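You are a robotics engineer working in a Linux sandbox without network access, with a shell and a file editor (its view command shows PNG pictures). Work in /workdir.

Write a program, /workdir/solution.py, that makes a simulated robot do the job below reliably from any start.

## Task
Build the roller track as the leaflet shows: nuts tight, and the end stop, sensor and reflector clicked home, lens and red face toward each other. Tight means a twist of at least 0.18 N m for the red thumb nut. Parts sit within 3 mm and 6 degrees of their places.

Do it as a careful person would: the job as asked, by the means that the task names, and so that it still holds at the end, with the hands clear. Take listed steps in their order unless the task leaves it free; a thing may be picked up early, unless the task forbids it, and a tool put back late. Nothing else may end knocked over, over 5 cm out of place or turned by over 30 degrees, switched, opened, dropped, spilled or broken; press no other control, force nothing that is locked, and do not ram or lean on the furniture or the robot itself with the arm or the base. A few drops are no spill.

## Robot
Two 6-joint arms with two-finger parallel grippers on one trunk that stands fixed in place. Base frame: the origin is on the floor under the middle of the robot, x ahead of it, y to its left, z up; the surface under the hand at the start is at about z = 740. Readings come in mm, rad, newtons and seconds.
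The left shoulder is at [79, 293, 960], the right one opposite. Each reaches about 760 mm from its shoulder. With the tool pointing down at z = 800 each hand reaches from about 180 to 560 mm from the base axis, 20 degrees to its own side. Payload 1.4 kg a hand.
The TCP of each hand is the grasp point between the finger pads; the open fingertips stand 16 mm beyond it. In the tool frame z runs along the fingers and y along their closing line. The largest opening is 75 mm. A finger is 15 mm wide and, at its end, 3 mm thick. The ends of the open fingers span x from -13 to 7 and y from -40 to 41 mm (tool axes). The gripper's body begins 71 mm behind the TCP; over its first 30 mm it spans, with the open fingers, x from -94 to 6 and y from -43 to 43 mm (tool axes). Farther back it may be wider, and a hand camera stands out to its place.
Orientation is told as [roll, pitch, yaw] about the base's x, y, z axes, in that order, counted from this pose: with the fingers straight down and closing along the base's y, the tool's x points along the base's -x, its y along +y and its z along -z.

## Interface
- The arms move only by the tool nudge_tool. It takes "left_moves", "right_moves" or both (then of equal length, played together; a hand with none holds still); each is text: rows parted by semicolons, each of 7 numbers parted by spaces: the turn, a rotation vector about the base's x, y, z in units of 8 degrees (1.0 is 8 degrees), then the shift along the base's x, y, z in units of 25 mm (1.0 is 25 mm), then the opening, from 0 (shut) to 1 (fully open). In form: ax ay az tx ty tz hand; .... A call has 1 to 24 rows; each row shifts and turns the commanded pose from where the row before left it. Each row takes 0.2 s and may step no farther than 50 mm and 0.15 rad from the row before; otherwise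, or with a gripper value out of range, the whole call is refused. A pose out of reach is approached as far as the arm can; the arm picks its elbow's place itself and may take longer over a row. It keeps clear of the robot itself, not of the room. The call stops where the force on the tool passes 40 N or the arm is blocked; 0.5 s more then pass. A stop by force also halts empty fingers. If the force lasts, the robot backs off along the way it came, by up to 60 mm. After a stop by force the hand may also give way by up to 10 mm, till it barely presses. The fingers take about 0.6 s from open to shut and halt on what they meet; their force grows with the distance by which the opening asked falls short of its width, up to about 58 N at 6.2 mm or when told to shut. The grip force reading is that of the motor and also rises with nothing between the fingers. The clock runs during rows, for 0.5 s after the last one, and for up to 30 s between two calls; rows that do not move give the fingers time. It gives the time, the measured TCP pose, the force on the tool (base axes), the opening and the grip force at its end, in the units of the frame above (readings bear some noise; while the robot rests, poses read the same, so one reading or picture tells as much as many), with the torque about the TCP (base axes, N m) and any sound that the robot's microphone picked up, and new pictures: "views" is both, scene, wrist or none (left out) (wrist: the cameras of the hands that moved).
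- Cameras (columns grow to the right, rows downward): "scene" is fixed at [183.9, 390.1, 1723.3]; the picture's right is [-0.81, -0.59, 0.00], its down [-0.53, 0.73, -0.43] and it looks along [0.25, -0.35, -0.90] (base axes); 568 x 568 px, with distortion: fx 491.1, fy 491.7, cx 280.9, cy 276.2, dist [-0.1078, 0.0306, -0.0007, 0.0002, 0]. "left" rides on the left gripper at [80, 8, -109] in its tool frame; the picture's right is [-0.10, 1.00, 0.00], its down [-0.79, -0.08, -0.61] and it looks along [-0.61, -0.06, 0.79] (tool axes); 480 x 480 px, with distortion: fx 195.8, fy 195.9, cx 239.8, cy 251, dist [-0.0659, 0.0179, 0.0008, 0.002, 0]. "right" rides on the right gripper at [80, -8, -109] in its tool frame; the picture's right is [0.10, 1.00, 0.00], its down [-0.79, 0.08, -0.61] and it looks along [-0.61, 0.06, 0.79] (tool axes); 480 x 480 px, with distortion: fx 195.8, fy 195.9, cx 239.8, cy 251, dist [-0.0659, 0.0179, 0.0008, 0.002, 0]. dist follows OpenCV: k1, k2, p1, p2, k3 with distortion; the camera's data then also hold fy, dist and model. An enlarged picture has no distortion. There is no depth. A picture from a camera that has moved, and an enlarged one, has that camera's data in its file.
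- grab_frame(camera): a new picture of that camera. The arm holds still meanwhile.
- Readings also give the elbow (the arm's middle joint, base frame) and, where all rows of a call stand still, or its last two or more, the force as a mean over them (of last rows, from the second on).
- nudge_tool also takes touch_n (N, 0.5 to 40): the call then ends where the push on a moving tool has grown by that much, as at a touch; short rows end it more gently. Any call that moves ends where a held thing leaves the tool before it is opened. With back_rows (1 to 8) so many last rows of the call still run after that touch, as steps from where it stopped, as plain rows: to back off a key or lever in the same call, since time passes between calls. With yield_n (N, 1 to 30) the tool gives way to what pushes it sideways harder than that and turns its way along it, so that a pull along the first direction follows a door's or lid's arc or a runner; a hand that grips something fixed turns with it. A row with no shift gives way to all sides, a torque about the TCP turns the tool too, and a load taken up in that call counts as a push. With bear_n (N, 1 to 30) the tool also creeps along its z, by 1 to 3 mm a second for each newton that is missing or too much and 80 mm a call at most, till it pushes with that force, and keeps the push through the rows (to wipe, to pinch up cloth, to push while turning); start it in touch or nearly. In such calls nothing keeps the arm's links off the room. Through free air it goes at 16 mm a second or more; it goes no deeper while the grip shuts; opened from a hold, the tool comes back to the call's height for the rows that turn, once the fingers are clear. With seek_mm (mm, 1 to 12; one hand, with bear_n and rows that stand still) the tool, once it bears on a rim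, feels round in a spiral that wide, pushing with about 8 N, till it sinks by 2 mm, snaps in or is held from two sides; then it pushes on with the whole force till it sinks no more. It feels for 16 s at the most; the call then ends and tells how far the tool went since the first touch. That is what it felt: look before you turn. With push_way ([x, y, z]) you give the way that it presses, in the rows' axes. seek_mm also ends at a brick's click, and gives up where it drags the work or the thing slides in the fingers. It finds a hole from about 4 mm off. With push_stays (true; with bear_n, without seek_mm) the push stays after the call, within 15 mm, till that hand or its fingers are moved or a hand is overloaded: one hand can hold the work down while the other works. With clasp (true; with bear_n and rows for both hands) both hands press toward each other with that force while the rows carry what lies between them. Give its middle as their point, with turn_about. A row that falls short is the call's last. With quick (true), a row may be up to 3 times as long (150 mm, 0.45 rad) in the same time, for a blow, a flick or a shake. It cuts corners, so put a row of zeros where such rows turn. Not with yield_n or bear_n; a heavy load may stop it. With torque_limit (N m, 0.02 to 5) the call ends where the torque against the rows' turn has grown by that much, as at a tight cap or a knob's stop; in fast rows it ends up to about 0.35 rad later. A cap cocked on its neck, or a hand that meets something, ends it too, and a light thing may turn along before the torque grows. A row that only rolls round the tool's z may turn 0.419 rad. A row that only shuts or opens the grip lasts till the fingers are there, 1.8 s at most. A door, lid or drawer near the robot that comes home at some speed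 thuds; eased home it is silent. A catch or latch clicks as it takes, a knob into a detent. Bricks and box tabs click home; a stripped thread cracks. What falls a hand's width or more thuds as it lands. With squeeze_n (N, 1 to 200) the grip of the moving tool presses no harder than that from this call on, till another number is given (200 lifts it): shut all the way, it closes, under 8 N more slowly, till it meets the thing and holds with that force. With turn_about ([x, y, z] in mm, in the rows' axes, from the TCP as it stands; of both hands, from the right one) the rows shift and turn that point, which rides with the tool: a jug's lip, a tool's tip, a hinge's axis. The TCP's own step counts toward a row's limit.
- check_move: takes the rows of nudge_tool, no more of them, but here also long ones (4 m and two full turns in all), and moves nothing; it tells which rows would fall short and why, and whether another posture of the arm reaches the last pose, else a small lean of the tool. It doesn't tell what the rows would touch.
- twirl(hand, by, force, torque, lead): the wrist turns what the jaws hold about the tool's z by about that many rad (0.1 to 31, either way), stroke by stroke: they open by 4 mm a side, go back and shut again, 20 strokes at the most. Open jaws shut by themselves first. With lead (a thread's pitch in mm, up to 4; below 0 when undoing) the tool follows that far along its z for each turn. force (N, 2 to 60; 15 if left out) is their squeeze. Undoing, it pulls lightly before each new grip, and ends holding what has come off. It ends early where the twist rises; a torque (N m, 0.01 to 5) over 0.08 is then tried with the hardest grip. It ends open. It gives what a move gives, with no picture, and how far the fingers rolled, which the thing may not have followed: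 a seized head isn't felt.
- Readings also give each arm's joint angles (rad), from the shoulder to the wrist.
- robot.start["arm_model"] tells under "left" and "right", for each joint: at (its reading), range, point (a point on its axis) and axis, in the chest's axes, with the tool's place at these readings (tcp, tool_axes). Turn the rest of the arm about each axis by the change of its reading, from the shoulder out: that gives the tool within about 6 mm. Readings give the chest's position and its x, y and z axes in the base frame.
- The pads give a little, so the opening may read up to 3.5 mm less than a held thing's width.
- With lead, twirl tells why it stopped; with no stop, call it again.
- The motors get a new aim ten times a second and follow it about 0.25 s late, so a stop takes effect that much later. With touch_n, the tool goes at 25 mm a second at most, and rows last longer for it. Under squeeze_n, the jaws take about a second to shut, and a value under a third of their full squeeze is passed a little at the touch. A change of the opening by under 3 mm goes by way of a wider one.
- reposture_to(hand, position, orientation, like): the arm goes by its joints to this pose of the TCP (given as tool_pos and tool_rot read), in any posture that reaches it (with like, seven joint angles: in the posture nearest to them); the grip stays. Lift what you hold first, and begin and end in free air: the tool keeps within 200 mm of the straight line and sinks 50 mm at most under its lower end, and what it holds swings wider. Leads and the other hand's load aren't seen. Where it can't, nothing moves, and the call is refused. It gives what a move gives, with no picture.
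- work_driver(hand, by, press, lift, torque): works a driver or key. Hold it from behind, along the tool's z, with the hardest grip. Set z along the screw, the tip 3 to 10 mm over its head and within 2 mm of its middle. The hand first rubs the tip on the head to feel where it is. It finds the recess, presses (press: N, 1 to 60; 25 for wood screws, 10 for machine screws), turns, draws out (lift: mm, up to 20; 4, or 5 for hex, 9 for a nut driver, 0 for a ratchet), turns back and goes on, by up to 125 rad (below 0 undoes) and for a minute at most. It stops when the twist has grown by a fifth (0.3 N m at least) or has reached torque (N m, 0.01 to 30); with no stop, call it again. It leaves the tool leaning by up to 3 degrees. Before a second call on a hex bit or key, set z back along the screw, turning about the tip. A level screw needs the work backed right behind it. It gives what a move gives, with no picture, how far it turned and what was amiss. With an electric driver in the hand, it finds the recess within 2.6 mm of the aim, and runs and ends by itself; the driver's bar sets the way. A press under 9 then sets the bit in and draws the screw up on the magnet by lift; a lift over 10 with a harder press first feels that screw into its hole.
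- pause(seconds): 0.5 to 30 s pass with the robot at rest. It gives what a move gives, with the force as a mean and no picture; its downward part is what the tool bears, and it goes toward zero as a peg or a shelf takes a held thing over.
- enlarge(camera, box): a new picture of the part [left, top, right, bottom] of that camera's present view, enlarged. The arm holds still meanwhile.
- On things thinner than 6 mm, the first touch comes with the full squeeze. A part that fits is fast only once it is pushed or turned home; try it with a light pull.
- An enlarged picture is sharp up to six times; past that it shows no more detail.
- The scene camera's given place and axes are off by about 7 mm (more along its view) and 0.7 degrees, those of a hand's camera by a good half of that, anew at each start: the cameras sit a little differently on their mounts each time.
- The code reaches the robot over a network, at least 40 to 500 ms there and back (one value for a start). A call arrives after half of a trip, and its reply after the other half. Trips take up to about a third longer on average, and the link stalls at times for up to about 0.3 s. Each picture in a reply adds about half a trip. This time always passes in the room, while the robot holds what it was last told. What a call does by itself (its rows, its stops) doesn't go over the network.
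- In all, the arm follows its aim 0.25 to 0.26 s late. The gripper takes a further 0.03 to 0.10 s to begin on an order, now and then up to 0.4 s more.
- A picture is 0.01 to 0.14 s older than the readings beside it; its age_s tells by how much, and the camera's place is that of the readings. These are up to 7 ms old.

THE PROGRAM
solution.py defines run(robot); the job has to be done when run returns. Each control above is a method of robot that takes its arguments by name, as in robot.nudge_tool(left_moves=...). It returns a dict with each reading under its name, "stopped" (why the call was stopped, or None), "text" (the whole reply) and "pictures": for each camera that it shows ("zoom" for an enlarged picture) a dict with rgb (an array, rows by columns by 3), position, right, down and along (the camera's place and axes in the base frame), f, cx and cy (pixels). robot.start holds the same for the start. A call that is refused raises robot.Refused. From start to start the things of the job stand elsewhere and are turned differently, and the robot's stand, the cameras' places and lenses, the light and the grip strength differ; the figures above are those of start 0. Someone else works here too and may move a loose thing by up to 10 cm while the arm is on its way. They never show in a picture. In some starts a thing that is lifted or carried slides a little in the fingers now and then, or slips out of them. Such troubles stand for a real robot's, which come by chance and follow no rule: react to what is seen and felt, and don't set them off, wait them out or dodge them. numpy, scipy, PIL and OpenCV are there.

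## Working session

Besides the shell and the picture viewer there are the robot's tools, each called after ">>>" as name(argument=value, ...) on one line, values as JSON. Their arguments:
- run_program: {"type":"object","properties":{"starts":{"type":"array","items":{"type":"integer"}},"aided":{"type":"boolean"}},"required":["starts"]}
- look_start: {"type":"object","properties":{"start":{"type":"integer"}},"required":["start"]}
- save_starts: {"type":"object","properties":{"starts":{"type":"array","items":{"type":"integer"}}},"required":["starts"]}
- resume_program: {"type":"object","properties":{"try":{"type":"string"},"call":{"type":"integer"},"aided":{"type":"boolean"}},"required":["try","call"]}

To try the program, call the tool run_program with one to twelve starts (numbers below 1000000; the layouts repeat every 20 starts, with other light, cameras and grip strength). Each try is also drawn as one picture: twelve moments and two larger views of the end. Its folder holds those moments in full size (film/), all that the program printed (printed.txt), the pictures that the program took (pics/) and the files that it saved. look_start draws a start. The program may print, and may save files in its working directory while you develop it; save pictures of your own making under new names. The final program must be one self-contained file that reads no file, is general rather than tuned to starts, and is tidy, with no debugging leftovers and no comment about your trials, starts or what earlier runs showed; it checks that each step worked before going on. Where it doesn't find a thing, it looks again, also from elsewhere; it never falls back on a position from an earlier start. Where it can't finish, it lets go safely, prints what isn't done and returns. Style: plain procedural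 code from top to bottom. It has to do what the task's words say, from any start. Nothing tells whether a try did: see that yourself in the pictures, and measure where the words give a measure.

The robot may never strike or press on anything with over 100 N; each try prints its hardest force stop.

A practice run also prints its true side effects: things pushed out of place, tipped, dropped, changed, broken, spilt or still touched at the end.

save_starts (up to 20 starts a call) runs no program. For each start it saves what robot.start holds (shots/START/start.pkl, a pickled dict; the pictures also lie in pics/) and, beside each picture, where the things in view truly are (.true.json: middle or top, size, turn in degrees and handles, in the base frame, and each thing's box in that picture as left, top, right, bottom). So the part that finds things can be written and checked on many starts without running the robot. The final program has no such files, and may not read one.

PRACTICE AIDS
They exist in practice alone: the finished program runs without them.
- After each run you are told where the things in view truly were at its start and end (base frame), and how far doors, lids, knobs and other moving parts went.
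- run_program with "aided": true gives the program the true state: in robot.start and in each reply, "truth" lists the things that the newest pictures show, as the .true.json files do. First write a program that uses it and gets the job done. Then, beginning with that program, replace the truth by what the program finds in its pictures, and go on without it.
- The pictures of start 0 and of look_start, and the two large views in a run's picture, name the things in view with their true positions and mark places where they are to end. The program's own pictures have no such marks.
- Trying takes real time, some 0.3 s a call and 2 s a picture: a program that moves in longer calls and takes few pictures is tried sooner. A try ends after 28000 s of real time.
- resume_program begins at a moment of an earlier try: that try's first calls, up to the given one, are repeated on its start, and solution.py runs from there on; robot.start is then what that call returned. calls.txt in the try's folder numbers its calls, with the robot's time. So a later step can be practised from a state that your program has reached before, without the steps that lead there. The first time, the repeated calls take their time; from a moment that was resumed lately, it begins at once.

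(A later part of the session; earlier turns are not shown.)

```bash
cd /workdir && cat src/f_motion.py src/g_survey.py
```

```text
# ---------------------------------------------------------------- moving

STICTION = np.array([5, 14, 10, 7, 8, 8]) * 1e-3
STIFFNESS = np.array([80, 80, 80, 15, 15, 15]) * 1e3
SCATTER = np.array([25, 40, 40, 30, 25, 30]) * 1e-4
JOINT_STEP = np.array([0.09, 0.08, 0.09, 0.12, 0.12, 0.13])
TRAVEL_HEIGHT = 125.0


class Trouble(Exception):
    """A step did not work out."""


def tool_pose(position, heading=0.0, pitch=0.0, roll=0.0):
    """Fingers down, then leaning forward by pitch, with forward turned to heading."""
    return shift(*position) @ rot_z(heading) @ rot_y(-pitch) @ rot_z(roll) @ TOOL_DOWN


def strain(hand, T):
    """How awkward a tool pose (or each of a stack) is for an arm: about 0 to 3, infinite where out of reach."""
    q = joints_for(hand, T) - arms[hand]['offsets']
    base, elbow, yaw = q[..., 0], q[..., 2], q[..., 4]
    spare = np.minimum(q - JOINT_LOW, JOINT_HIGH - q)[..., [1, 3, 4, 5]].min(-1)
    off_trunk = T[..., 0, 3] - 190 * T[..., 0, 2] - 235 + 0.6 * np.maximum(T[..., 2, 3] - 790, 0)
    cost = 2 * ramp(elbow, 1.1, 0.45) ** 2 + ramp(elbow, 2.2, 2.8) + ramp(spare, 0.3, 0.06) + 0.3 * np.abs(yaw - np.pi / 2)
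    cost = cost + ramp(base, 0.7, 1.25) + ramp(off_trunk, 35, 0)
    return np.where((elbow < 0.45) | (elbow > 2.8) | (spare < 0.06) | (np.abs(base) > 1.25) | (off_trunk < 0), np.inf, cost)


def toward_shoulder(hand, T):
    return unit(np.array([60, 300 * SIDE[hand], T[2, 3]]) - T[:3, 3])


def raised(hand, T, height):
    """The tool pose T lifted, and drawn in or leant as far as the arm's reach demands."""
    back = toward_shoulder(hand, T)
    for step in range(30):
        for lean in (0, 0.01 * step):
            pose = nudged(T, np.r_[height * UP + 5 * step * back, lean * np.cross(UP, back)])
            if strain(hand, pose) < 2.6 + 0.05 * step:
                return pose
    raise Trouble('there is no way up from here')


def line(hand, start, goal):
    """Joint angles along a straight line of the tool."""
    d = gap(goal, start)
    count = int(np.linalg.norm(d[:3]) / 8 + np.linalg.norm(d[3:]) / 0.05) + 1
    return [joints_for(hand, nudged(start, d * k / count)) for k in range(1, count + 1)]


def paced(hand, path, speed):
    """The path from the present joints on, cut into rows that the arm can follow; speed is in mm a row."""
    corners = np.array([true_joints(hand), *path])
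    fine = np.vstack([np.linspace(a, b, int(np.abs(b - a).max() / 0.03) + 1, endpoint=False)
                      for a, b in zip(corners, corners[1:])] + [corners[-1]])
    poses = [forward(hand, q) for q in fine]
    steps = np.array([gap(b, a) for a, b in zip(poses, poses[1:])])
    slow = np.where(fine[1:, 2] < 0.9, 0.6, 1)
    cost = np.max([np.linalg.norm(steps[:, :3], axis=1) / speed, np.linalg.norm(steps[:, 3:], axis=1) / 0.11,
                   np.abs(np.diff(fine, axis=0) / JOINT_STEP).max(1) / slow], axis=0)
    clock = np.r_[0, np.cumsum(cost + 1e-9)]
    count = int(clock[-1]) + 1 + (clock[-1] > 0.5) + (clock[-1] > 3)
    shares = np.minimum(np.minimum(np.arange(1, count + 1) * 0.5, np.arange(count, 0, -1) * 0.4), 1)
    times = np.cumsum(shares) / shares.sum() * clock[-1]
    return np.stack([np.interp(times, clock, fine[:, j]) for j in range(6)], 1)


def weight_lead(hand, q):
    return arms[hand]['weight'] * jacobian(hand, q)[1][2] / STIFFNESS


def aims_for(hand, rows, push):
    """The commands that take the true joints through these rows, against stiction and backlash, and build up a push."""
    arm, aims = arms[hand], []
    moved_to, aim = true_joints(hand), arm['aim'] - arm['push']
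    for k, q in enumerate(rows, 1):
        moving = np.abs(q - moved_to) > 0.0006
        arm['way'] = np.where(moving, np.sign(q - moved_to), 0 if arm['loaded'] else arm['way'])
        fresh = q - arm['offsets'] - arm['wobble'] + arm['sag'] + weight_lead(hand, q)
        fresh += np.where(moving, arm['way'] * (arm['stick'] + arm['backlash']), arm['play'] * arm['backlash'])
        aim = np.where(moving | arm['loaded'], fresh, aim)
        moved_to, arm['loaded'] = np.where(moving, q, moved_to), False
        aims.append(aim + arm['push'] + (push - arm['push']) * k / len(rows))
    arm['push'] = push
    return aims


def rows_for(hand, aims, opening=None):
    arm, rows = arms[hand], []
    opening = arm['opening'] if opening is None else opening
    for aim in aims:
        aim = np.clip(aim, JOINT_LOW + [0, 0, 0.12, 0, 0, 0], JOINT_HIGH)
        d = gap(forward(hand, aim), forward(hand, arm['aim']))
        parts = int(max(np.linalg.norm(d[:3]) / 49, np.linalg.norm(d[3:]) / 0.148)) + 1
        rows += [np.r_[np.degrees(d[3:]) / 8 / parts, d[:3] / 25 / parts, opening / 75]] * parts
        arm['aim'] = aim
    return rows


def lose_aim(hand):
    """The robot has shifted its command by itself; the next free move tells where to."""
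    arm = arms[hand]
    arm.update(aim=arm['read'] + arm['sag'] + weight_lead(hand, arm['read']), push=np.zeros(6), astray=True)


def take_back(hand, rows):
    """These rows were not played after all."""
    T = forward(hand, arms[hand]['aim'])
    for row in rows[::-1]:
        T = nudged(T, -np.r_[25 * row[3:6], np.radians(8 * row[:3])])
    arms[hand].update(aim=joints_for(hand, T), astray=True, loaded=True)


def play(rows, **options):
    """Sends rows for one hand or both, and returns the last reply."""
    count = max(len(r) for r in rows.values())
    rows = {hand: r + [np.r_[np.zeros(6), r[-1][6]]] * (count - len(r)) for hand, r in rows.items()}
    for first in range(0, count, 24):
        texts = {hand + '_moves': ';'.join(' '.join(f'{v:.5f}' for v in row) for row in r[first:first + 24])
                 for hand, r in rows.items()}
        reply = take_readings(session['robot'].nudge_tool(**texts, **options))
        short = re.search(r'out of reach.*?row (\d+)', reply['text'])
        for hand in rows:
            arms[hand]['opening'] = 75 * rows[hand][0][6]
            if reply['stopped']:
                lose_aim(hand)
            elif short:
                take_back(hand, rows[hand][first + int(short[1]) - 1:])
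        if short or (reply['stopped'] and not options):
            raise Trouble('the arm did not get there: ' + (reply['stopped'] or short[0]))
        if reply['stopped']:
            break
    return reply


def learn_lag(hand, before, goal):
    """Learns from an arrival in free air how far each joint stays behind its command."""
    arm = arms[hand]
    if arm['astray']:
        lose_aim(hand)
        arm.update(aim=arm['aim'] + arm['way'] * arm['stick'], astray=False)
        return
    short = np.clip(goal - true_joints(hand), -0.015, 0.015) * (np.abs(goal - before) > 0.0006)
    arm['sag'] = arm['sag'] + (0.25 + 0.4 * ramp(np.abs(goal - before).sum(), 0.1, 1)) * short
    arm['stick'] = np.clip(arm['stick'] + 0.15 * short * arm['way'], 0.3 * STICTION, 2.5 * STICTION)


def follow(paths, speed=36, opening=None, pushes=None):
    """Takes hands along joint paths.  Where they touch something, pushes gives what each joint is to lead by."""
    rows, before = {}, {}
    for hand, path in paths.items():
        before[hand] = true_joints(hand)
        aims = aims_for(hand, paced(hand, path, speed), pushes[hand] if pushes else np.zeros(6))
        rows[hand] = rows_for(hand, aims + aims[-1:], opening)
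        arms[hand]['loaded'] = bool(pushes)
    play(rows)
    for hand, path in paths.items():
        note('arrive', hand, before[hand], path[-1], pushes)
        if not pushes:
            learn_lag(hand, before[hand], path[-1])


def push_for(hand, force, point=None):
    """What the joints have to lead by for the tool to push with this force at a point."""
    T, J = jacobian(hand, true_joints(hand))
    lever = np.zeros(3) if point is None else point - T[:3, 3]
    return J.T @ np.r_[force, np.cross(lever, force)] / STIFFNESS


def slide(hand, goal, speed=12, force=None, point=None):
    follow({hand: line(hand, where(hand), goal)}, speed, pushes=None if force is None else {hand: push_for(hand, force, point)})


def settle(hand, goal, points, tolerance, upright=0.4, tries=4):
    """Brings points that ride on the tool to where the tool pose goal has them.  Tells whether they are there.

    A joint that breaks loose overshoots a little, so as few joints are moved as will do."""
    weights = np.r_[1, 1, upright, 25, 25, 25]
    for attempt in range(tries + 1):
        q = true_joints(hand)
        T, J = jacobian(hand, q)
        misses = np.array([weights * gap(goal @ shift(*point), T @ shift(*point)) for point in points])
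        close = np.linalg.norm(misses, axis=1).max() < tolerance
        if close or attempt == tries:
            return close
        slopes, best = np.vstack([weights[:, None] * carried(J, T, T @ shift(*point)) for point in points]), np.inf
        for chosen in list(product((0, 1), repeat=6))[1:]:
            A = slopes * chosen
            step = np.linalg.solve(A.T @ A + 100 * np.eye(6), A.T @ misses.ravel())
            expected = np.sum((misses.ravel() - A @ step) ** 2) + np.sum((A * SCATTER) ** 2)
            if expected < best and np.abs(step) @ chosen > 0.0007:
                best, aim = expected, q + step
        follow({hand: [aim]}, 12)


def bear(hand, force, rows=3, **options):
    """Lets the robot itself press straight down.  Returns its reply."""
    arm = arms[hand]
    down = np.linalg.solve(jacobian(hand, true_joints(hand))[1], np.r_[-UP, 0, 0, 0])
    way = unit(jacobian(hand, arm['read'])[1][:3] @ down)
    play({hand: rows_for(hand, [arm['aim']] * rows)}, bear_n=force, push_way=way.tolist(), **options)
    lose_aim(hand)


def relax(hands):
    follow({hand: [true_joints(hand)] for hand in hands}, pushes={hand: np.zeros(6) for hand in hands})


def set_fingers(openings):
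    play({hand: rows_for(hand, [arms[hand]['aim']] * 2, opening) for hand, opening in openings.items()})


def at_travel_height(hand, T):
    points = [(0, 0, 18), (95, 0, -94), (95, 0, -124)]
    if arms[hand]['holds']:
        points = np.vstack([points, apply(relative(arms[hand]['holds'], hand), frames[arms[hand]['holds']]['model']['points'])])
    return raised(hand, T, max(0, TABLE + TRAVEL_HEIGHT - apply(T, points)[:, 2].min()))


def route(hand, goal):
    """A path to a tool pose: straight if that is close by, else up, across and down."""
    now = where(hand)
    d = gap(goal, now)
    if np.linalg.norm(d[:2]) < 25 and np.abs(joints_for(hand, goal) - true_joints(hand))[4:].max() < 0.25:
        return line(hand, now, goal)
    top = at_travel_height(hand, goal)
    return line(hand, now, at_travel_height(hand, now)) + [joints_for(hand, top)] + line(hand, top, goal)


def rest_pose(hand):
    return tool_pose((300, 450 * SIDE[hand], 960), 20 * SIDE[hand], 10)


def stand_aside(hand):
    if np.linalg.norm(gap(rest_pose(hand), where(hand))[:3]) > 40:
        follow({hand: route(hand, rest_pose(hand))})


def other(hand):
    return HANDS[hand == 'left']


def travel(hand, goal, opening=None):
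    stand_aside(other(hand))
    follow({hand: route(hand, goal)}, opening=opening)


# ---------------------------------------------------------------- finding things

MAP_X, MAP_Y, MAP_CELL = np.arange(240, 1000, 2.5), np.arange(-760, 760, 2.5), 2.5
SURVEY = ((372, 270, 1075, 0, 20, 0), (400, 190, 980, -40, 5, -25), (450, 170, 920, -5, 30, -50), (350, 180, 930, -25, 30, 25),
          (480, 290, 960, -25, 0, -70), (460, 380, 980, -10, 25, 30), (380, 440, 990, 5, 15, -15))


# For each kind: the colours and the height of its top, that top's size, and the turns to try.
KINDS = {'plate': ((GREY,), 12, (339, 215), (0, 180)),
         'holder': ((WOOD,), 6, (190, 70), (0, 180)),
         'cradle': ((WOOD, ORANGE, GREY), 20, (256, 124), (0,)),
         'rail': ((BLUE,), 22, (280, 18), (0,)),
         'strip': ((YELLOW,), 8, (280, 17), (0,)),
         'nut': ((RED,), 10, (24, 24), (0,)),
         'sensor': ((YELLOW,), 66, (22, 22), (0, 30, 60))}
MODELS = {'plate': plate_model(), 'holder': holder_model(), 'cradle': cradle_model(), 'rail': rail_model(),
          'strip': strip_model(), 'nut': nut_model(), 'sensor': sensor_model(), 'stop': stop_model(),
          'reflector': reflector_model(), 'steel': roller_model(GREY), 'orange': roller_model(ORANGE)}
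LOOSE = ('rail 1', 'rail 2', 'strip 1', 'strip 2', 'sensor', 'nut 1', 'nut 2', 'nut 3', 'nut 4')


def kind_of(name):
    return name.split()[0]


def riders(name):
    return [thing for thing in things() if frames[thing]['parent'] == name]


def unhidden(view):
    """A mask of the pixels that no arm hides."""
    if 'unhidden' not in view:
        grid = np.stack(np.meshgrid(*(np.arange(2, size, 5) for size in view['size'])), -1)
        hidden = cast_rays(rays(view, grid).reshape(-1, 3), view['bodies'])[3].reshape(grid.shape[:2]) >= 0
        view['unhidden'] = cv2.resize(1 - cv2.dilate(hidden.astype(np.uint8), np.ones((3, 3))), tuple(view['size'].tolist()))
    return view['unhidden']


def unexplained(view, colours):
    """A mask of the pixels that show neither an arm nor a known thing of these colours."""
    mask = unhidden(view).copy()
    for thing in things():
        pixels = pixels_of(view, thing, frames[thing]['model']['points'][::3])
        if len(pixels) and frames[thing]['model']['colours'] & set(colours):
            outline = cv2.convexHull(np.round(pixels).astype(np.int32))
            cv2.fillConvexPoly(mask, outline, 0)
            cv2.polylines(mask, [outline], True, 0, 5)
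    return mask.astype(np.float32)


def top_view(views, colours, height):
    """A map of how much the views agree to see these colours at a height above the table."""
    cells = np.stack([*np.meshgrid(MAP_X[::4], MAP_Y[::4], indexing='ij'), np.zeros((len(MAP_X) // 4, len(MAP_Y) // 4))], -1)
    cells += (1.5 * MAP_CELL, 1.5 * MAP_CELL, where('table')[2, 3] + height)
    total, weights = 0, 0
    for view in views:
        camera = where(view['frame'])
        seen = apply(inverse(camera), cells)
        pixels = project(view, seen)
        usable = inside(view, pixels, 2) & (seen[..., 2] > 0.4 * np.linalg.norm(seen, axis=2))
        sharpness = ((camera[2, 3] - cells[..., 2]) / (seen ** 2).sum(2) * 300) ** 2
        weight = cv2.erode(usable.astype(np.uint8), np.ones((3, 3))) * np.minimum(sharpness, 0.6)
        weight, pixels = (cv2.resize(a.astype(np.float32), None, fx=4, fy=4) for a in (weight, pixels))
        weight = weight * lookup(unexplained(view, colours), pixels)
        total = total + weight * lookup(view['maps'][list(colours)].max(0), pixels)
        weights = weights + weight
    return total / (weights + 0.02)


def map_cells(T, length, width):
    """The cells of the map within a rectangle round the pose T."""
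    x, y = MAP_X[:, None] - T[0, 3], MAP_Y[None] - T[1, 3]
    return (np.abs(x * T[0, 0] + y * T[1, 0]) < length / 2) & (np.abs(x * T[0, 1] + y * T[1, 1]) < width / 2)


def best_rectangle(image, length, width, rim):
    """The score and pose of the rectangle that is fullest inside and emptiest round its rim."""
    best = 0.0, np.eye(4)
    half = int(np.hypot(length / 2 + rim, width / 2 + rim) / MAP_CELL) + 1
    x, y = MAP_CELL * np.mgrid[-half:half + 1, -half:half + 1]
    for yaw in np.arange(0, 180, 3 if length > 5 * width else 6 if length > width else 180):
        c, s = rot_z(yaw)[:2, 0]
        outside = np.maximum(np.abs(x * c + y * s) - length / 2, np.abs(y * c - x * s) - width / 2)
        core, ring = ramp(outside, 1.5, -1.5), (outside > 2) & (outside < rim)
        score = cv2.filter2D(image, -1, (core / core.sum() - ring / ring.sum()).astype(np.float32), borderType=cv2.BORDER_CONSTANT)
        i, j = np.unravel_index(score.argmax(), score.shape)
        if score[i, j] > best[0]:
            best = score[i, j], shift(MAP_X[i], MAP_Y[j]) @ rot_z(yaw)
    return best


def best_views(views, name, count):
    """Those views that show a thing largest."""
    points, sizes = frames[name]['model']['points'][::5], []
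    for view in views:
        pixels = pixels_of(view, name, points)
        pixels = pixels[inside(view, pixels)]
        shown = lookup(unhidden(view), pixels[None]).sum() / len(points) if len(pixels) else 0
        eye = where(view['frame'])[:3, 3] - where(name)[:3, 3]
        sizes.append(shown * eye[2] / (eye @ eye))
    return [views[k] for k in np.argsort(sizes)[::-1][:count] if sizes[k] > max(sizes) / count]


def agreement(views, names):
    """How much of the things' outlines their best views confirm."""
    fits = [try_fit(view, name) for name in names for view in best_views(views, name, 3)]
    return sum(fit['share'] * fit['count'] for fit in fits) / (5 + sum(fit['count'] for fit in fits))


def lay(name, pose):
    """Enters a thing as lying on the table, roughly at this pose."""
    put(name, 'table', pose, LYING, MODELS[kind_of(name)])
    if name == 'plate':
        doubt(name, (15, 15, 0, 0, 0, 0.06))
    if name == 'sensor':
        doubt(name, (0, 0, 3, 0, 0, 0.2))
    if name == 'holder' and 'stop' not in frames:
        put('stop', name, shift(65, 0, 6) @ rot_z(90), (0.5, 0.5, 0.3, 0.02, 0.02, 0.02), MODELS['stop'])
        put('reflector', name, shift(-70, 0, 6) @ rot_z(-90), (0.5, 0.5, 0.3, 0.02, 0.02, 0.04), MODELS['reflector'])


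def find(name, views, near=None):
    """Looks for a thing on the table, anywhere or near a place, and measures it in the views."""
    colours, height, (length, width), turns = KINDS[kind_of(name)]
    if name in frames:
        frames[name]['model'] = None
    image = top_view(views, colours, height)
    if near is not None:
        image *= map_cells(near, length + 260, length + 260)
    note('map', name, image)
    for _ in range(3):
        score, pose = best_rectangle(image, length, width, 8 + width / 6)
        if score < 0.15:
            break
        scores = []
        for turn in turns:
            lay(name, pose @ rot_z(turn))
            scores.append(agreement(views, [name] + riders(name)))
        note('candidate', name, score, pose, scores)
        if max(scores) > 0.5:
            lay(name, pose @ rot_z(turns[np.argmax(scores)]))
            for thing in [name] + riders(name):
                for view in best_views(views, thing, 14 if thing == 'plate' else 6):
                    measure(view, thing, view['frame'])
            return True
        frames[name]['model'] = None
        image *= ~map_cells(pose, length, width + 10)
    return False


def find_rollers(views):
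    """Tells the rollers in the cradle by their colour."""
    orange = top_view(views, (ORANGE,), 22)
    poses = [shift(x, 0, 20.3) @ rot_z(90) for x in CRADLE_NOTCHES]
    order = np.argsort([-orange[map_cells(where('cradle') @ pose, 80, 10)].mean() for pose in poses])
    names = ['orange 1', 'orange 2'] + [f'steel {k}' for k in range(1, 6)]
    for name, notch in zip(names, order):
        put(name, 'cradle', poses[notch], (0.6, 2, 0.2, 0.003, 0.001, 0.01), MODELS[kind_of(name)])
    for name in names:
        for view in best_views(views, name, 2):
            measure(view, name, view['frame'])


def find_table(views):
    green = cv2.morphologyEx((top_view(views, (GREEN,), 0) > 0.6).astype(np.uint8), cv2.MORPH_OPEN, np.ones((7, 7)))
    outline = max(cv2.findContours(green, cv2.RETR_EXTERNAL, cv2.CHAIN_APPROX_SIMPLE)[0], key=cv2.contourArea)
    frames['table']['model'] = table_model(cv2.boxPoints(cv2.minAreaRect(outline))[:, ::-1] * MAP_CELL + (MAP_X[0], MAP_Y[0]))


def survey(hands=HANDS, aside=0):
    """Views of the whole table."""
    views = []
    for x, y, z, heading, pitch, roll in SURVEY:
        follow({hand: route(hand, tool_pose((x - aside, (y + aside) * SIDE[hand], z), heading * SIDE[hand], pitch + aside / 3,
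                                            roll * SIDE[hand])) for hand in hands})
        views += [snap(hand) for hand in hands]
    return views


def find_everything():
    for aside in (0, 30):
        views = survey(HANDS, aside)
        for view in views[:4]:
            measure_fingers(view)
        if 'plate' in things() or find('plate', views):
            find_table(views)
            for name in ('holder', 'cradle') + LOOSE:
                if name not in things() and find(name, views) and name == 'cradle':
                    find_rollers(views)
        missing = [name for name in ('plate', 'holder', 'cradle') + LOOSE if name not in things()]
        if not missing:
            return
    raise Trouble('not found: ' + ', '.join(missing))
```

```bash
cd /workdir && cat src/h_plan.py src/i_handle.py
```

```text
# ---------------------------------------------------------------- planning grips and places

def clearance(model, points):
    """About the least distance from the points to a model; below zero inside it."""
    least = 1e3
    for solid in model['solids']:
        near = points[((points - solid['centre']) ** 2).sum(1) < (solid['reach'] + 45) ** 2]
        if len(near) and 'planes' in solid:
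            least = min(least, (near @ solid['planes'][:, :3].T + solid['planes'][:, 3]).max(1).min())
        elif len(near):
            along = (near - solid['centre']) @ solid['axis']
            out = np.linalg.norm(near - solid['centre'] - along[:, None] * solid['axis'], axis=1)
            least = min(least, np.maximum(np.abs(along) - solid['half'], out - solid['radius']).min())
    return least


def room(model, T, but=()):
    """How near a model at the pose T comes to each thing round it."""
    points, gaps = apply(T, model['points'][::4]), {}
    for name in things():
        if name not in but:
            pose, shape = where(name), frames[name]['model']
            theirs = apply(pose, shape['points'][::4])
            if np.all(theirs.min(0) < points.max(0) + 45) and np.all(theirs.max(0) > points.min(0) - 45):
                gaps[name] = min(clearance(shape, apply(inverse(pose), points)), clearance(model, apply(inverse(T), theirs)))
    return gaps


def hand_room(T, opening, but, lift=90):
    """How near the hand comes to each thing on its way down to the tool pose T."""
    model = gripper_model(opening)
    gaps = {'table': apply(T, model['points'])[:, 2].min() - where('table')[2, 3]}
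    for height in np.arange(0, lift + 1, 30):
        for name, distance in room(model, shift(0, 0, height) @ T, but).items():
            gaps[name] = min(distance, gaps.get(name, 1e3))
    return gaps


def make_grip(point, turn, pitch, back, width, final=False, cost=0.0, spare=6):
    """A way to hold a thing at a point of it, which lies by back beyond the TCP."""
    pose = shift(*point) @ rot_z(turn) @ rot_y(-pitch) @ TOOL_DOWN @ shift(0, 0, -back)
    return {'taken': pose, 'held': pose, 'pitch': pitch, 'width': width, 'opening': width + 2 * spare, 'final': final,
            'cost': cost + (pitch / 50) ** 2}


def bar_grips(height, back, offset):
    """Across a rail or strip; the final ones leave a hole in sight of the hand's camera."""
    grips = [make_grip((-offset * way, 0, height), 90 - 90 * way, pitch, back, 16, True) for way in (1, -1) for pitch in range(0, 41, 10)]
    return grips + [make_grip((x, 0, height), turn, pitch, back, 16, cost=0.5 + abs(x) / 40)
                    for x in (0, 30, -30, 60, -60) for turn in (0, 180) for pitch in (0, 15, 30, 40, 50)]


def rail_grips():
    """Rails that are too far to take across are fetched by a tooth, with the fingers in its notches."""
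    return bar_grips(22, 6, 30) + [make_grip((x, 0, 32), turn, pitch, 13, 25.8, cost=1 + abs(x) / 40, spare=1.3)
                                   for x in NOTCHES[1:] - 16 for turn in (90, -90) for pitch in (*range(0, 61, 5), 63, 66)]


def strip_grips():
    """A strip that is just too far is taken with the hand leaning a little; it turns flat to the pads."""
    grips = bar_grips(8, 12, 48)
    return grips + [{**grip, 'taken': shift(0, 0, 8) @ rot_x(lean) @ shift(0, 0, -8) @ grip['held'], 'opening': 25, 'cost': grip['cost'] + abs(lean) / 4}
                    for grip in grips if grip['final'] and grip['pitch'] <= 20 for lean in (-12, -6, 6, 12)]


def nut_grips():
    return [make_grip((0, 0, 9.5), turn, pitch, 11, 25.4, pitch == 0) for turn in range(0, 360, 15) for pitch in (0, 15, 30, 40, 47, 52)]


def roller_grips():
    return [make_grip((0, 0, 0), turn, pitch, 10, 18, True, spare=3.5) for turn in (0, 180) for pitch in (0, 10, 20, 30, 40)]


def post_grips(point, widths):
    """Round the head of a standing thing, whose widths across the four ways of closing are given."""
    return [make_grip(point, turn + skew, pitch, 6, width * (1 + abs(skew) / 90), pitch <= 30 and not skew, abs(skew) / 10, spare=7)
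            for turn, width in widths.items() for pitch in (0, 10, 20, 30, 45, 55, 65, 72) for skew in (0, 15, -15, 30, -30)]


GRIPS = {'rail': rail_grips(), 'strip': strip_grips(), 'nut': nut_grips(), 'steel': roller_grips(), 'orange': roller_grips(),
         'sensor': post_grips((-1, 0, 66), {0: 19.2, 180: 19.2, 90: 23, -90: 23}),
         'reflector': post_grips((0.5, 0, 68), {0: 22.8, 180: 22.8, 90: 10.7, -90: 10.7}),
         'stop': post_grips((0, 0, 48), {0: 8, 180: 8})}


def hold_costs(hand, poses, grips, how, lift=25):
    """For each pose of a thing and each grip, how awkward it is to have the thing 'taken' or 'held' there and above."""
    tools = np.array(poses)[:, None] @ np.array([grip[how] for grip in grips])
    return np.maximum(strain(hand, tools), strain(hand, shift(0, 0, lift) @ tools)) + [grip['cost'] / 2 for grip in grips]


def holdable(name, pose, grip, how):
    return min(hand_room(pose @ grip[how], grip['opening'], [name]).values()) > 0.5


def holds(name, poses, grips, how, lift, most):
    """Ways to hold a thing at any of these poses, as (cost, hand, grip): the best first, and at most so many of a pitch."""
    options = []
    for hand in HANDS:
        costs = hold_costs(hand, poses, grips, how, lift)
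        options += [(costs[:, k].min(), hand, grip, poses[costs[:, k].argmin()]) for k, grip in enumerate(grips)]
    found = []
    for cost, hand, grip, pose in sorted(options, key=lambda option: option[0]):
        alike = sum(option[1] == hand and option[2]['pitch'] == grip['pitch'] for option in found)
        if cost < np.inf and alike < most and holdable(name, pose, grip, how):
            found.append((cost, hand, grip))
    return found


def final_grips(name):
    return [grip for grip in GRIPS[kind_of(name)] if grip['final']]


def direct_plan(name, endings, pose, limit=np.inf):
    """The hand and grip that take a thing from this pose straight to one of the endings, or None."""
    firsts = np.array([hold_costs(hand, [pose], [grip], 'taken')[0, 0] for _, hand, grip in endings])
    for k in np.argsort(firsts + [2 * ending[0] for ending in endings]):
        if firsts[k] < limit and holdable(name, pose, endings[k][2], 'taken'):
            return endings[k][1:]
    return None


def on_the_table(model, pose, margin=20):
    points = apply(inverse(where('table')) @ pose, model['points'][::4]) * (1, 1, 0) - (0, 0, 15)
    planes = frames['table']['model']['solids'][0]['planes']
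    return (points @ planes[:, :3].T + planes[:, 3])[:, np.abs(planes[:, 2]) < 0.5].max() < -margin


def spots(name):
    """Poses in which a thing might be set down."""
    level, turns = where('table')[2, 3], range(0, 360, 15)
    poses = [shift(x, y, level) @ rot_z(turn) for x in range(310, 620, 20) for y in range(-560, 561, 20) for turn in turns]
    if kind_of(name) == 'rail':
        poses += [where('plate') @ shift(-5, y, PLATE_TOP) @ rot_z(turn) for y in (0, 15, -15) for turn in (0, 180)]
    if kind_of(name) == 'nut':
        strips = [thing for thing in session['fitted'] if kind_of(thing) == 'strip']
        poses += [where(strip) @ shift(x, 0, STRIP_HEIGHT) @ rot_z(turn) for strip in strips for x in range(-80, 81, 20) for turn in turns]
    return np.array(poses)


def free_spot(name, pose, keep_out):
    """Whether a thing can lie at this pose, well clear of others and of the spaces keep_out."""
    model = frames[name]['model']
    if any(clearance(space, apply(pose, model['points'][::4])) < 30 for space in keep_out):
        return False
    if pose[2, 3] > where('table')[2, 3] + 5:
        return min(room(model, shift(0, 0, 20) @ pose, [name]).values(), default=1e3) > 12
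    return on_the_table(model, pose) and min(room(model, pose, [name]).values(), default=1e3) > 22


def best_spot(name, beginnings, endings, keep_out=()):
    """The hand, grip and spot to set a thing down with one of the beginnings, so that one of the endings can take it up."""
    poses, firsts, seconds = spots(name), [], []
    for options, costs, how in ((beginnings, firsts, 'held'), (endings, seconds, 'taken')):
        costs += [cost + hold_costs(hand, poses, [grip], how)[:, 0] for cost, hand, grip in options]
    firsts, seconds = np.array(firsts), np.array(seconds)
    totals = firsts.min(0) + seconds.min(0) + np.linalg.norm(poses[:, :3, 3] - where(name)[:3, 3], axis=1) / 400
    tested = {}
    for k in np.argsort(totals)[:np.isfinite(totals).sum()]:
        key = (*poses[k, :3, 3], round(yaw_of(poses[k])) % 180 if kind_of(name) in ('rail', 'strip') else 0)
        if key not in tested:
            tested[key] = free_spot(name, poses[k], keep_out)
        _, hand, grip = beginnings[firsts[:, k].argmin()]
        if tested[key] and holdable(name, poses[k], grip, 'held') and holdable(name, poses[k], endings[seconds[:, k].argmin()][2], 'taken'):
            return hand, grip, poses[k]
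    return None



def swept(name, goal):
    """A model, in the base frame, of the space that a thing passes through as it slides to the pose goal."""
    model, points = new_model(), frames[name]['model']['points']
    model['points'] = np.vstack([apply(T, points) for T in (where(name), goal)])
    outline = model['points'][ConvexHull(model['points'][:, :2]).vertices, :2]
    add_hull(model, [(x, y, TABLE + z) for x, y in outline for z in (-20, 100)], GREY)
    return model


def drag_plans(name):
    """Ways to draw a far thing nearer with shut fingertips, the best first, as (hand, tool pose, way).

    A strip is hooked from behind.  A nut is pressed on its top, and so is a rail, which has to go aslant lest it tips."""
    pose, plans = where(name), []
    for hand in HANDS:
        inward = toward_shoulder(hand, pose)
        across = pose[:3, 1] * np.sign(pose[:3, 1] @ inward)
        if kind_of(name) == 'strip':
            ways, back, tip = [across], across, 6 * UP - 13 * across
        elif kind_of(name) == 'rail':
            ways, back, tip = [unit(across + 1.7 * sign * pose[:3, 0]) for sign in (1, -1)], inward, (RAIL_HEIGHT + 2) * UP - 4 * across + 12 * pose[:3, 0]
        else:
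            ways, back, tip = [rot_z(turn)[:3, :3] @ inward for turn in range(-45, 46, 15)], inward, (NUT_HEIGHT + 2) * UP - 3 * inward
        for pitch, roll in product(range(20, 72, 3), both(90)):
            tool = tool_pose(pose[:3, 3] + tip, np.degrees(np.arctan2(-back[1], -back[0])), pitch, roll) @ shift(0, 0, -16)
            cost = strain(hand, tool) + (pitch / 50) ** 2
            if cost < np.inf and min(hand_room(tool, 0, [name], 30).values()) > 0.5:
                plans.append((cost, hand, tool, ways, inward))
    _, hand, tool, ways, inward = min(plans, key=lambda plan: plan[0], default=(0, None, None, [], None))
    return [(hand, tool, way) for way in sorted(ways, key=lambda way: -way @ inward)]
# ---------------------------------------------------------------- taking up and setting down

WEIGHTS = {'rail': 1.6, 'steel': 2.0, 'orange': 0.5, 'strip': 0.6, 'nut': 0.1, 'sensor': 0.2, 'reflector': 0.2, 'stop': 0.3}


def look(hand, *names):
    """Measures things with a hand's camera.  Tells whether the last one is as expected (None if out of sight)."""
    view = snap(hand)
    return [measure(view, name) for name in names][-1]


def landmarks():
    return ['plate'] + [name for name in session['fitted'] if kind_of(name) in ('rail', 'strip')]


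def face_forward(hand, name):
    """Finds which way the sensor's lens or the reflector's red face looks."""
    view = zoom(snap(hand), name, frames[name]['model']['points'])
    start, parent, scores = frames[name]['pose'], frames[name]['parent'], {}
    for turn in range(0, 360, 30) if view else ():
        put(name, parent, start @ rot_z(turn), (2, 2, 1, 0.01, 0.01, 0.15))
        fit = try_fit(view, name)
        scores[turn] = likeness(view, frames[name]['model'], fit['pose']) + 0.2 * fit['share']
    note('facing', name, {k: round(float(v), 2) for k, v in scores.items()})
    put(name, parent, start @ rot_z(max(scores, key=scores.get, default=0)), (2, 2, 1, 0.01, 0.01, 0.15))
    if not (view and measure(view, name)):
        raise Trouble(f'the {name} cannot be made out')
    session['faced'].add(name)
    if abs(yaw_of(inverse(start) @ frames[name]['pose'])) > 12:
        raise Trouble(f'the {name} faces another way')


def find_again(hand, name):
    """Looks for a thing that is not where it was: from here, from higher up, then over the whole table."""
    last = where(name)
    session['faced'].discard(name)
    views = [snap(hand)]
    follow({hand: line(hand, where(hand), raised(hand, where(hand), 70))})
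    views.append(snap(hand))
    if not (find(name, views, last) or find(name, survey([hand])) or find(name, survey())):
        raise Trouble(f'the {name} is lost')


def check_place(hand, name):
    if not look(hand, name):
        find_again(hand, name)
        raise Trouble(f'the {name} had moved')


def fingertips(T):
    return apply(T, [(x, 0, 16) for x in (-5.3, 5.7)])


def carry(hand, name):
    """From now on the hand holds this thing, or none."""
    arms[hand].update(holds=name, weight=WEIGHTS[kind_of(name)] if name else 0.0, loaded=True)


def take_up(hand, name, grip):
    """Takes a thing up and measures how it sits in the fingers."""
    def goal(height):
        return shift(0, 0, height) @ where(name) @ grip['taken']

    over = apply(where(name), frames[name]['model']['points'])[:, 2].max() + 5 - fingertips(goal(0))[:, 2].min()
    leeway = (grip['opening'] - grip['width']) / 2
    note('take', hand, name, {k: v for k, v in grip.items() if k not in ('taken', 'held')}, where(name)[:3, 3], strain(hand, goal(0)))
    travel(hand, raised(hand, goal(0), over + 35), grip['opening'])
    check_place(hand, name)
    if name in ('sensor', 'reflector') and name not in session['faced']:
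        face_forward(hand, name)
    slide(hand, goal(over))
    check_place(hand, name)
    settle(hand, goal(over), [(0, 0, 12)], max(0.9, leeway / 3))
    slide(hand, goal(0), 8)
    settle(hand, goal(0), [(0, 0, 12)], 1.5, upright=1, tries=3)
    note('miss', name, gap(inverse(goal(0)) @ where(hand), np.eye(4)))
    set_fingers({hand: 0})
    note('width', name, arms[hand]['width'])
    if not -5 < arms[hand]['width'] - grip['width'] < 4:
        set_fingers({hand: grip['opening']})
        slide(hand, raised(hand, where(hand), over + 20))
        raise Trouble(f'the fingers missed the {name}')
    tie(name, hand)
    frames[name]['pose'] = inverse(grip['held']) @ grip['taken'] @ frames[name]['pose']
    carry(hand, name)
    arms[hand]['grip'] = grip
    doubt(name, (1.5, 1.5, 1.5, 0.03, 0.03, 0.03))
    slide(hand, raised(hand, where(hand), 25), 8)
    look_at_held(hand)


def look_at_held(hand, *others):
    """Measures other things and then the held thing, which may have slid."""
    name, view = arms[hand]['holds'], snap(hand)
    for thing in others:
        measure(view, thing)
    for slid in (0.2, 5):
        doubt(name, slid * np.array([1, 0.2, 1, 0.004, 0.03, 0.004]))
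        if measure(view, name):
            note('held', name, relative(name, hand))
            return
    raise Trouble(f'the {name} cannot be seen in the fingers')


def tool_for(hand, pose, height=0):
    """The tool's pose that has the held thing so high over this pose."""
    return shift(0, 0, height) @ pose @ inverse(relative(arms[hand]['holds'], hand))


def let_go(hand, parent):
    name = arms[hand]['holds']
    carry(hand, None)
    relax([hand])
    tie(name, parent)
    set_fingers({hand: arms[hand]['grip']['opening']})
    doubt(name, (1, 1, 1, 0.01, 0.01, 0.01))
    slide(hand, raised(hand, where(hand), 45), 10)


def set_down(hand, pose):
    name = arms[hand]['holds']
    note('park', name, pose[:3, 3], yaw_of(pose))
    on_plate = pose[2, 3] > where('table')[2, 3] + 5
    place = inverse(where('plate')) @ pose
    travel(hand, raised(hand, tool_for(hand, pose), 30))
    look_at_held(hand, *landmarks())
    if on_plate:
        line_up(hand, place, [(0, 0, 0)], 5, 1.8)
        pose = where('plate') @ place
    else:
        slide(hand, tool_for(hand, pose, 5))
    slide(hand, tool_for(hand, pose), 4, force=-2 * UP)
    note('landed', name, gap(where(name), pose))
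    let_go(hand, 'table')
    lay(name, inverse(where('table')) @ pose)
    if not look(hand, name):
        find_again(hand, name)


def misses(name, place, points):
    """How far points of a thing are from where they belong, in the plate's axes."""
    return apply(relative(name, 'plate'), points) - apply(place, points)


def line_up(hand, place, points, height, tolerance):
    """Holds the thing so high over its place on the plate that the points are over theirs."""
    name = arms[hand]['holds']
    for _ in range(4):
        goal = tool_for(hand, where('plate') @ place, height)
        if np.linalg.norm(gap(goal, where(hand))[:3]) > 6:
            slide(hand, goal)
        settle(hand, goal, apply(relative(name, hand), points), tolerance, tries=3)
        look_at_held(hand, *landmarks())
        miss = misses(name, place, points) - height * UP
        note('line', name, height, miss)
        if np.linalg.norm(miss * (1, 1, 0.3), axis=1).max() < 1.3 * tolerance:
            return


def drag(hand, name, tool, way, length):
    """Draws a thing a stroke nearer, with the shut fingertips behind it or on top of it."""
    touch = inverse(where(name)) @ tool
    note('drag', hand, name, where(name)[:3, 3], way, length, np.degrees(np.arccos(-tool[2, 2])), strain(hand, tool))

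    def goal(height):
        return shift(0, 0, height) @ where(name) @ touch

    travel(hand, raised(hand, goal(0), 45), 0)
    check_place(hand, name)
    slide(hand, goal(14))
    check_place(hand, name)
    settle(hand, goal(14), [(0, 0, 16)], 1.8)
    force = -UP * {'strip': 0.5 + 2 * (tool[2, 2] > -0.75), 'nut': 2.5, 'rail': 5}[kind_of(name)]
    slide(hand, goal(0), 5, force)
    note('touch', name, gap(where(hand), goal(0)), arms[hand]['force'])
    slide(hand, shift(*length * way) @ goal(0), 7, force - 0.4 * force[2] * way)
    moved = (where(hand) - goal(0))[:3, 3] @ way
    relax([hand])
    slide(hand, raised(hand, where(hand), 40))
    lay(name, shift(*moved * way) @ frames[name]['pose'])
    doubt(name, (5, 5, 0, 0, 0, 0.05))
    if not look(hand, name):
        find_again(hand, name)
    note('dragged', name, moved, where(name)[:3, 3], yaw_of(where(name)))
```

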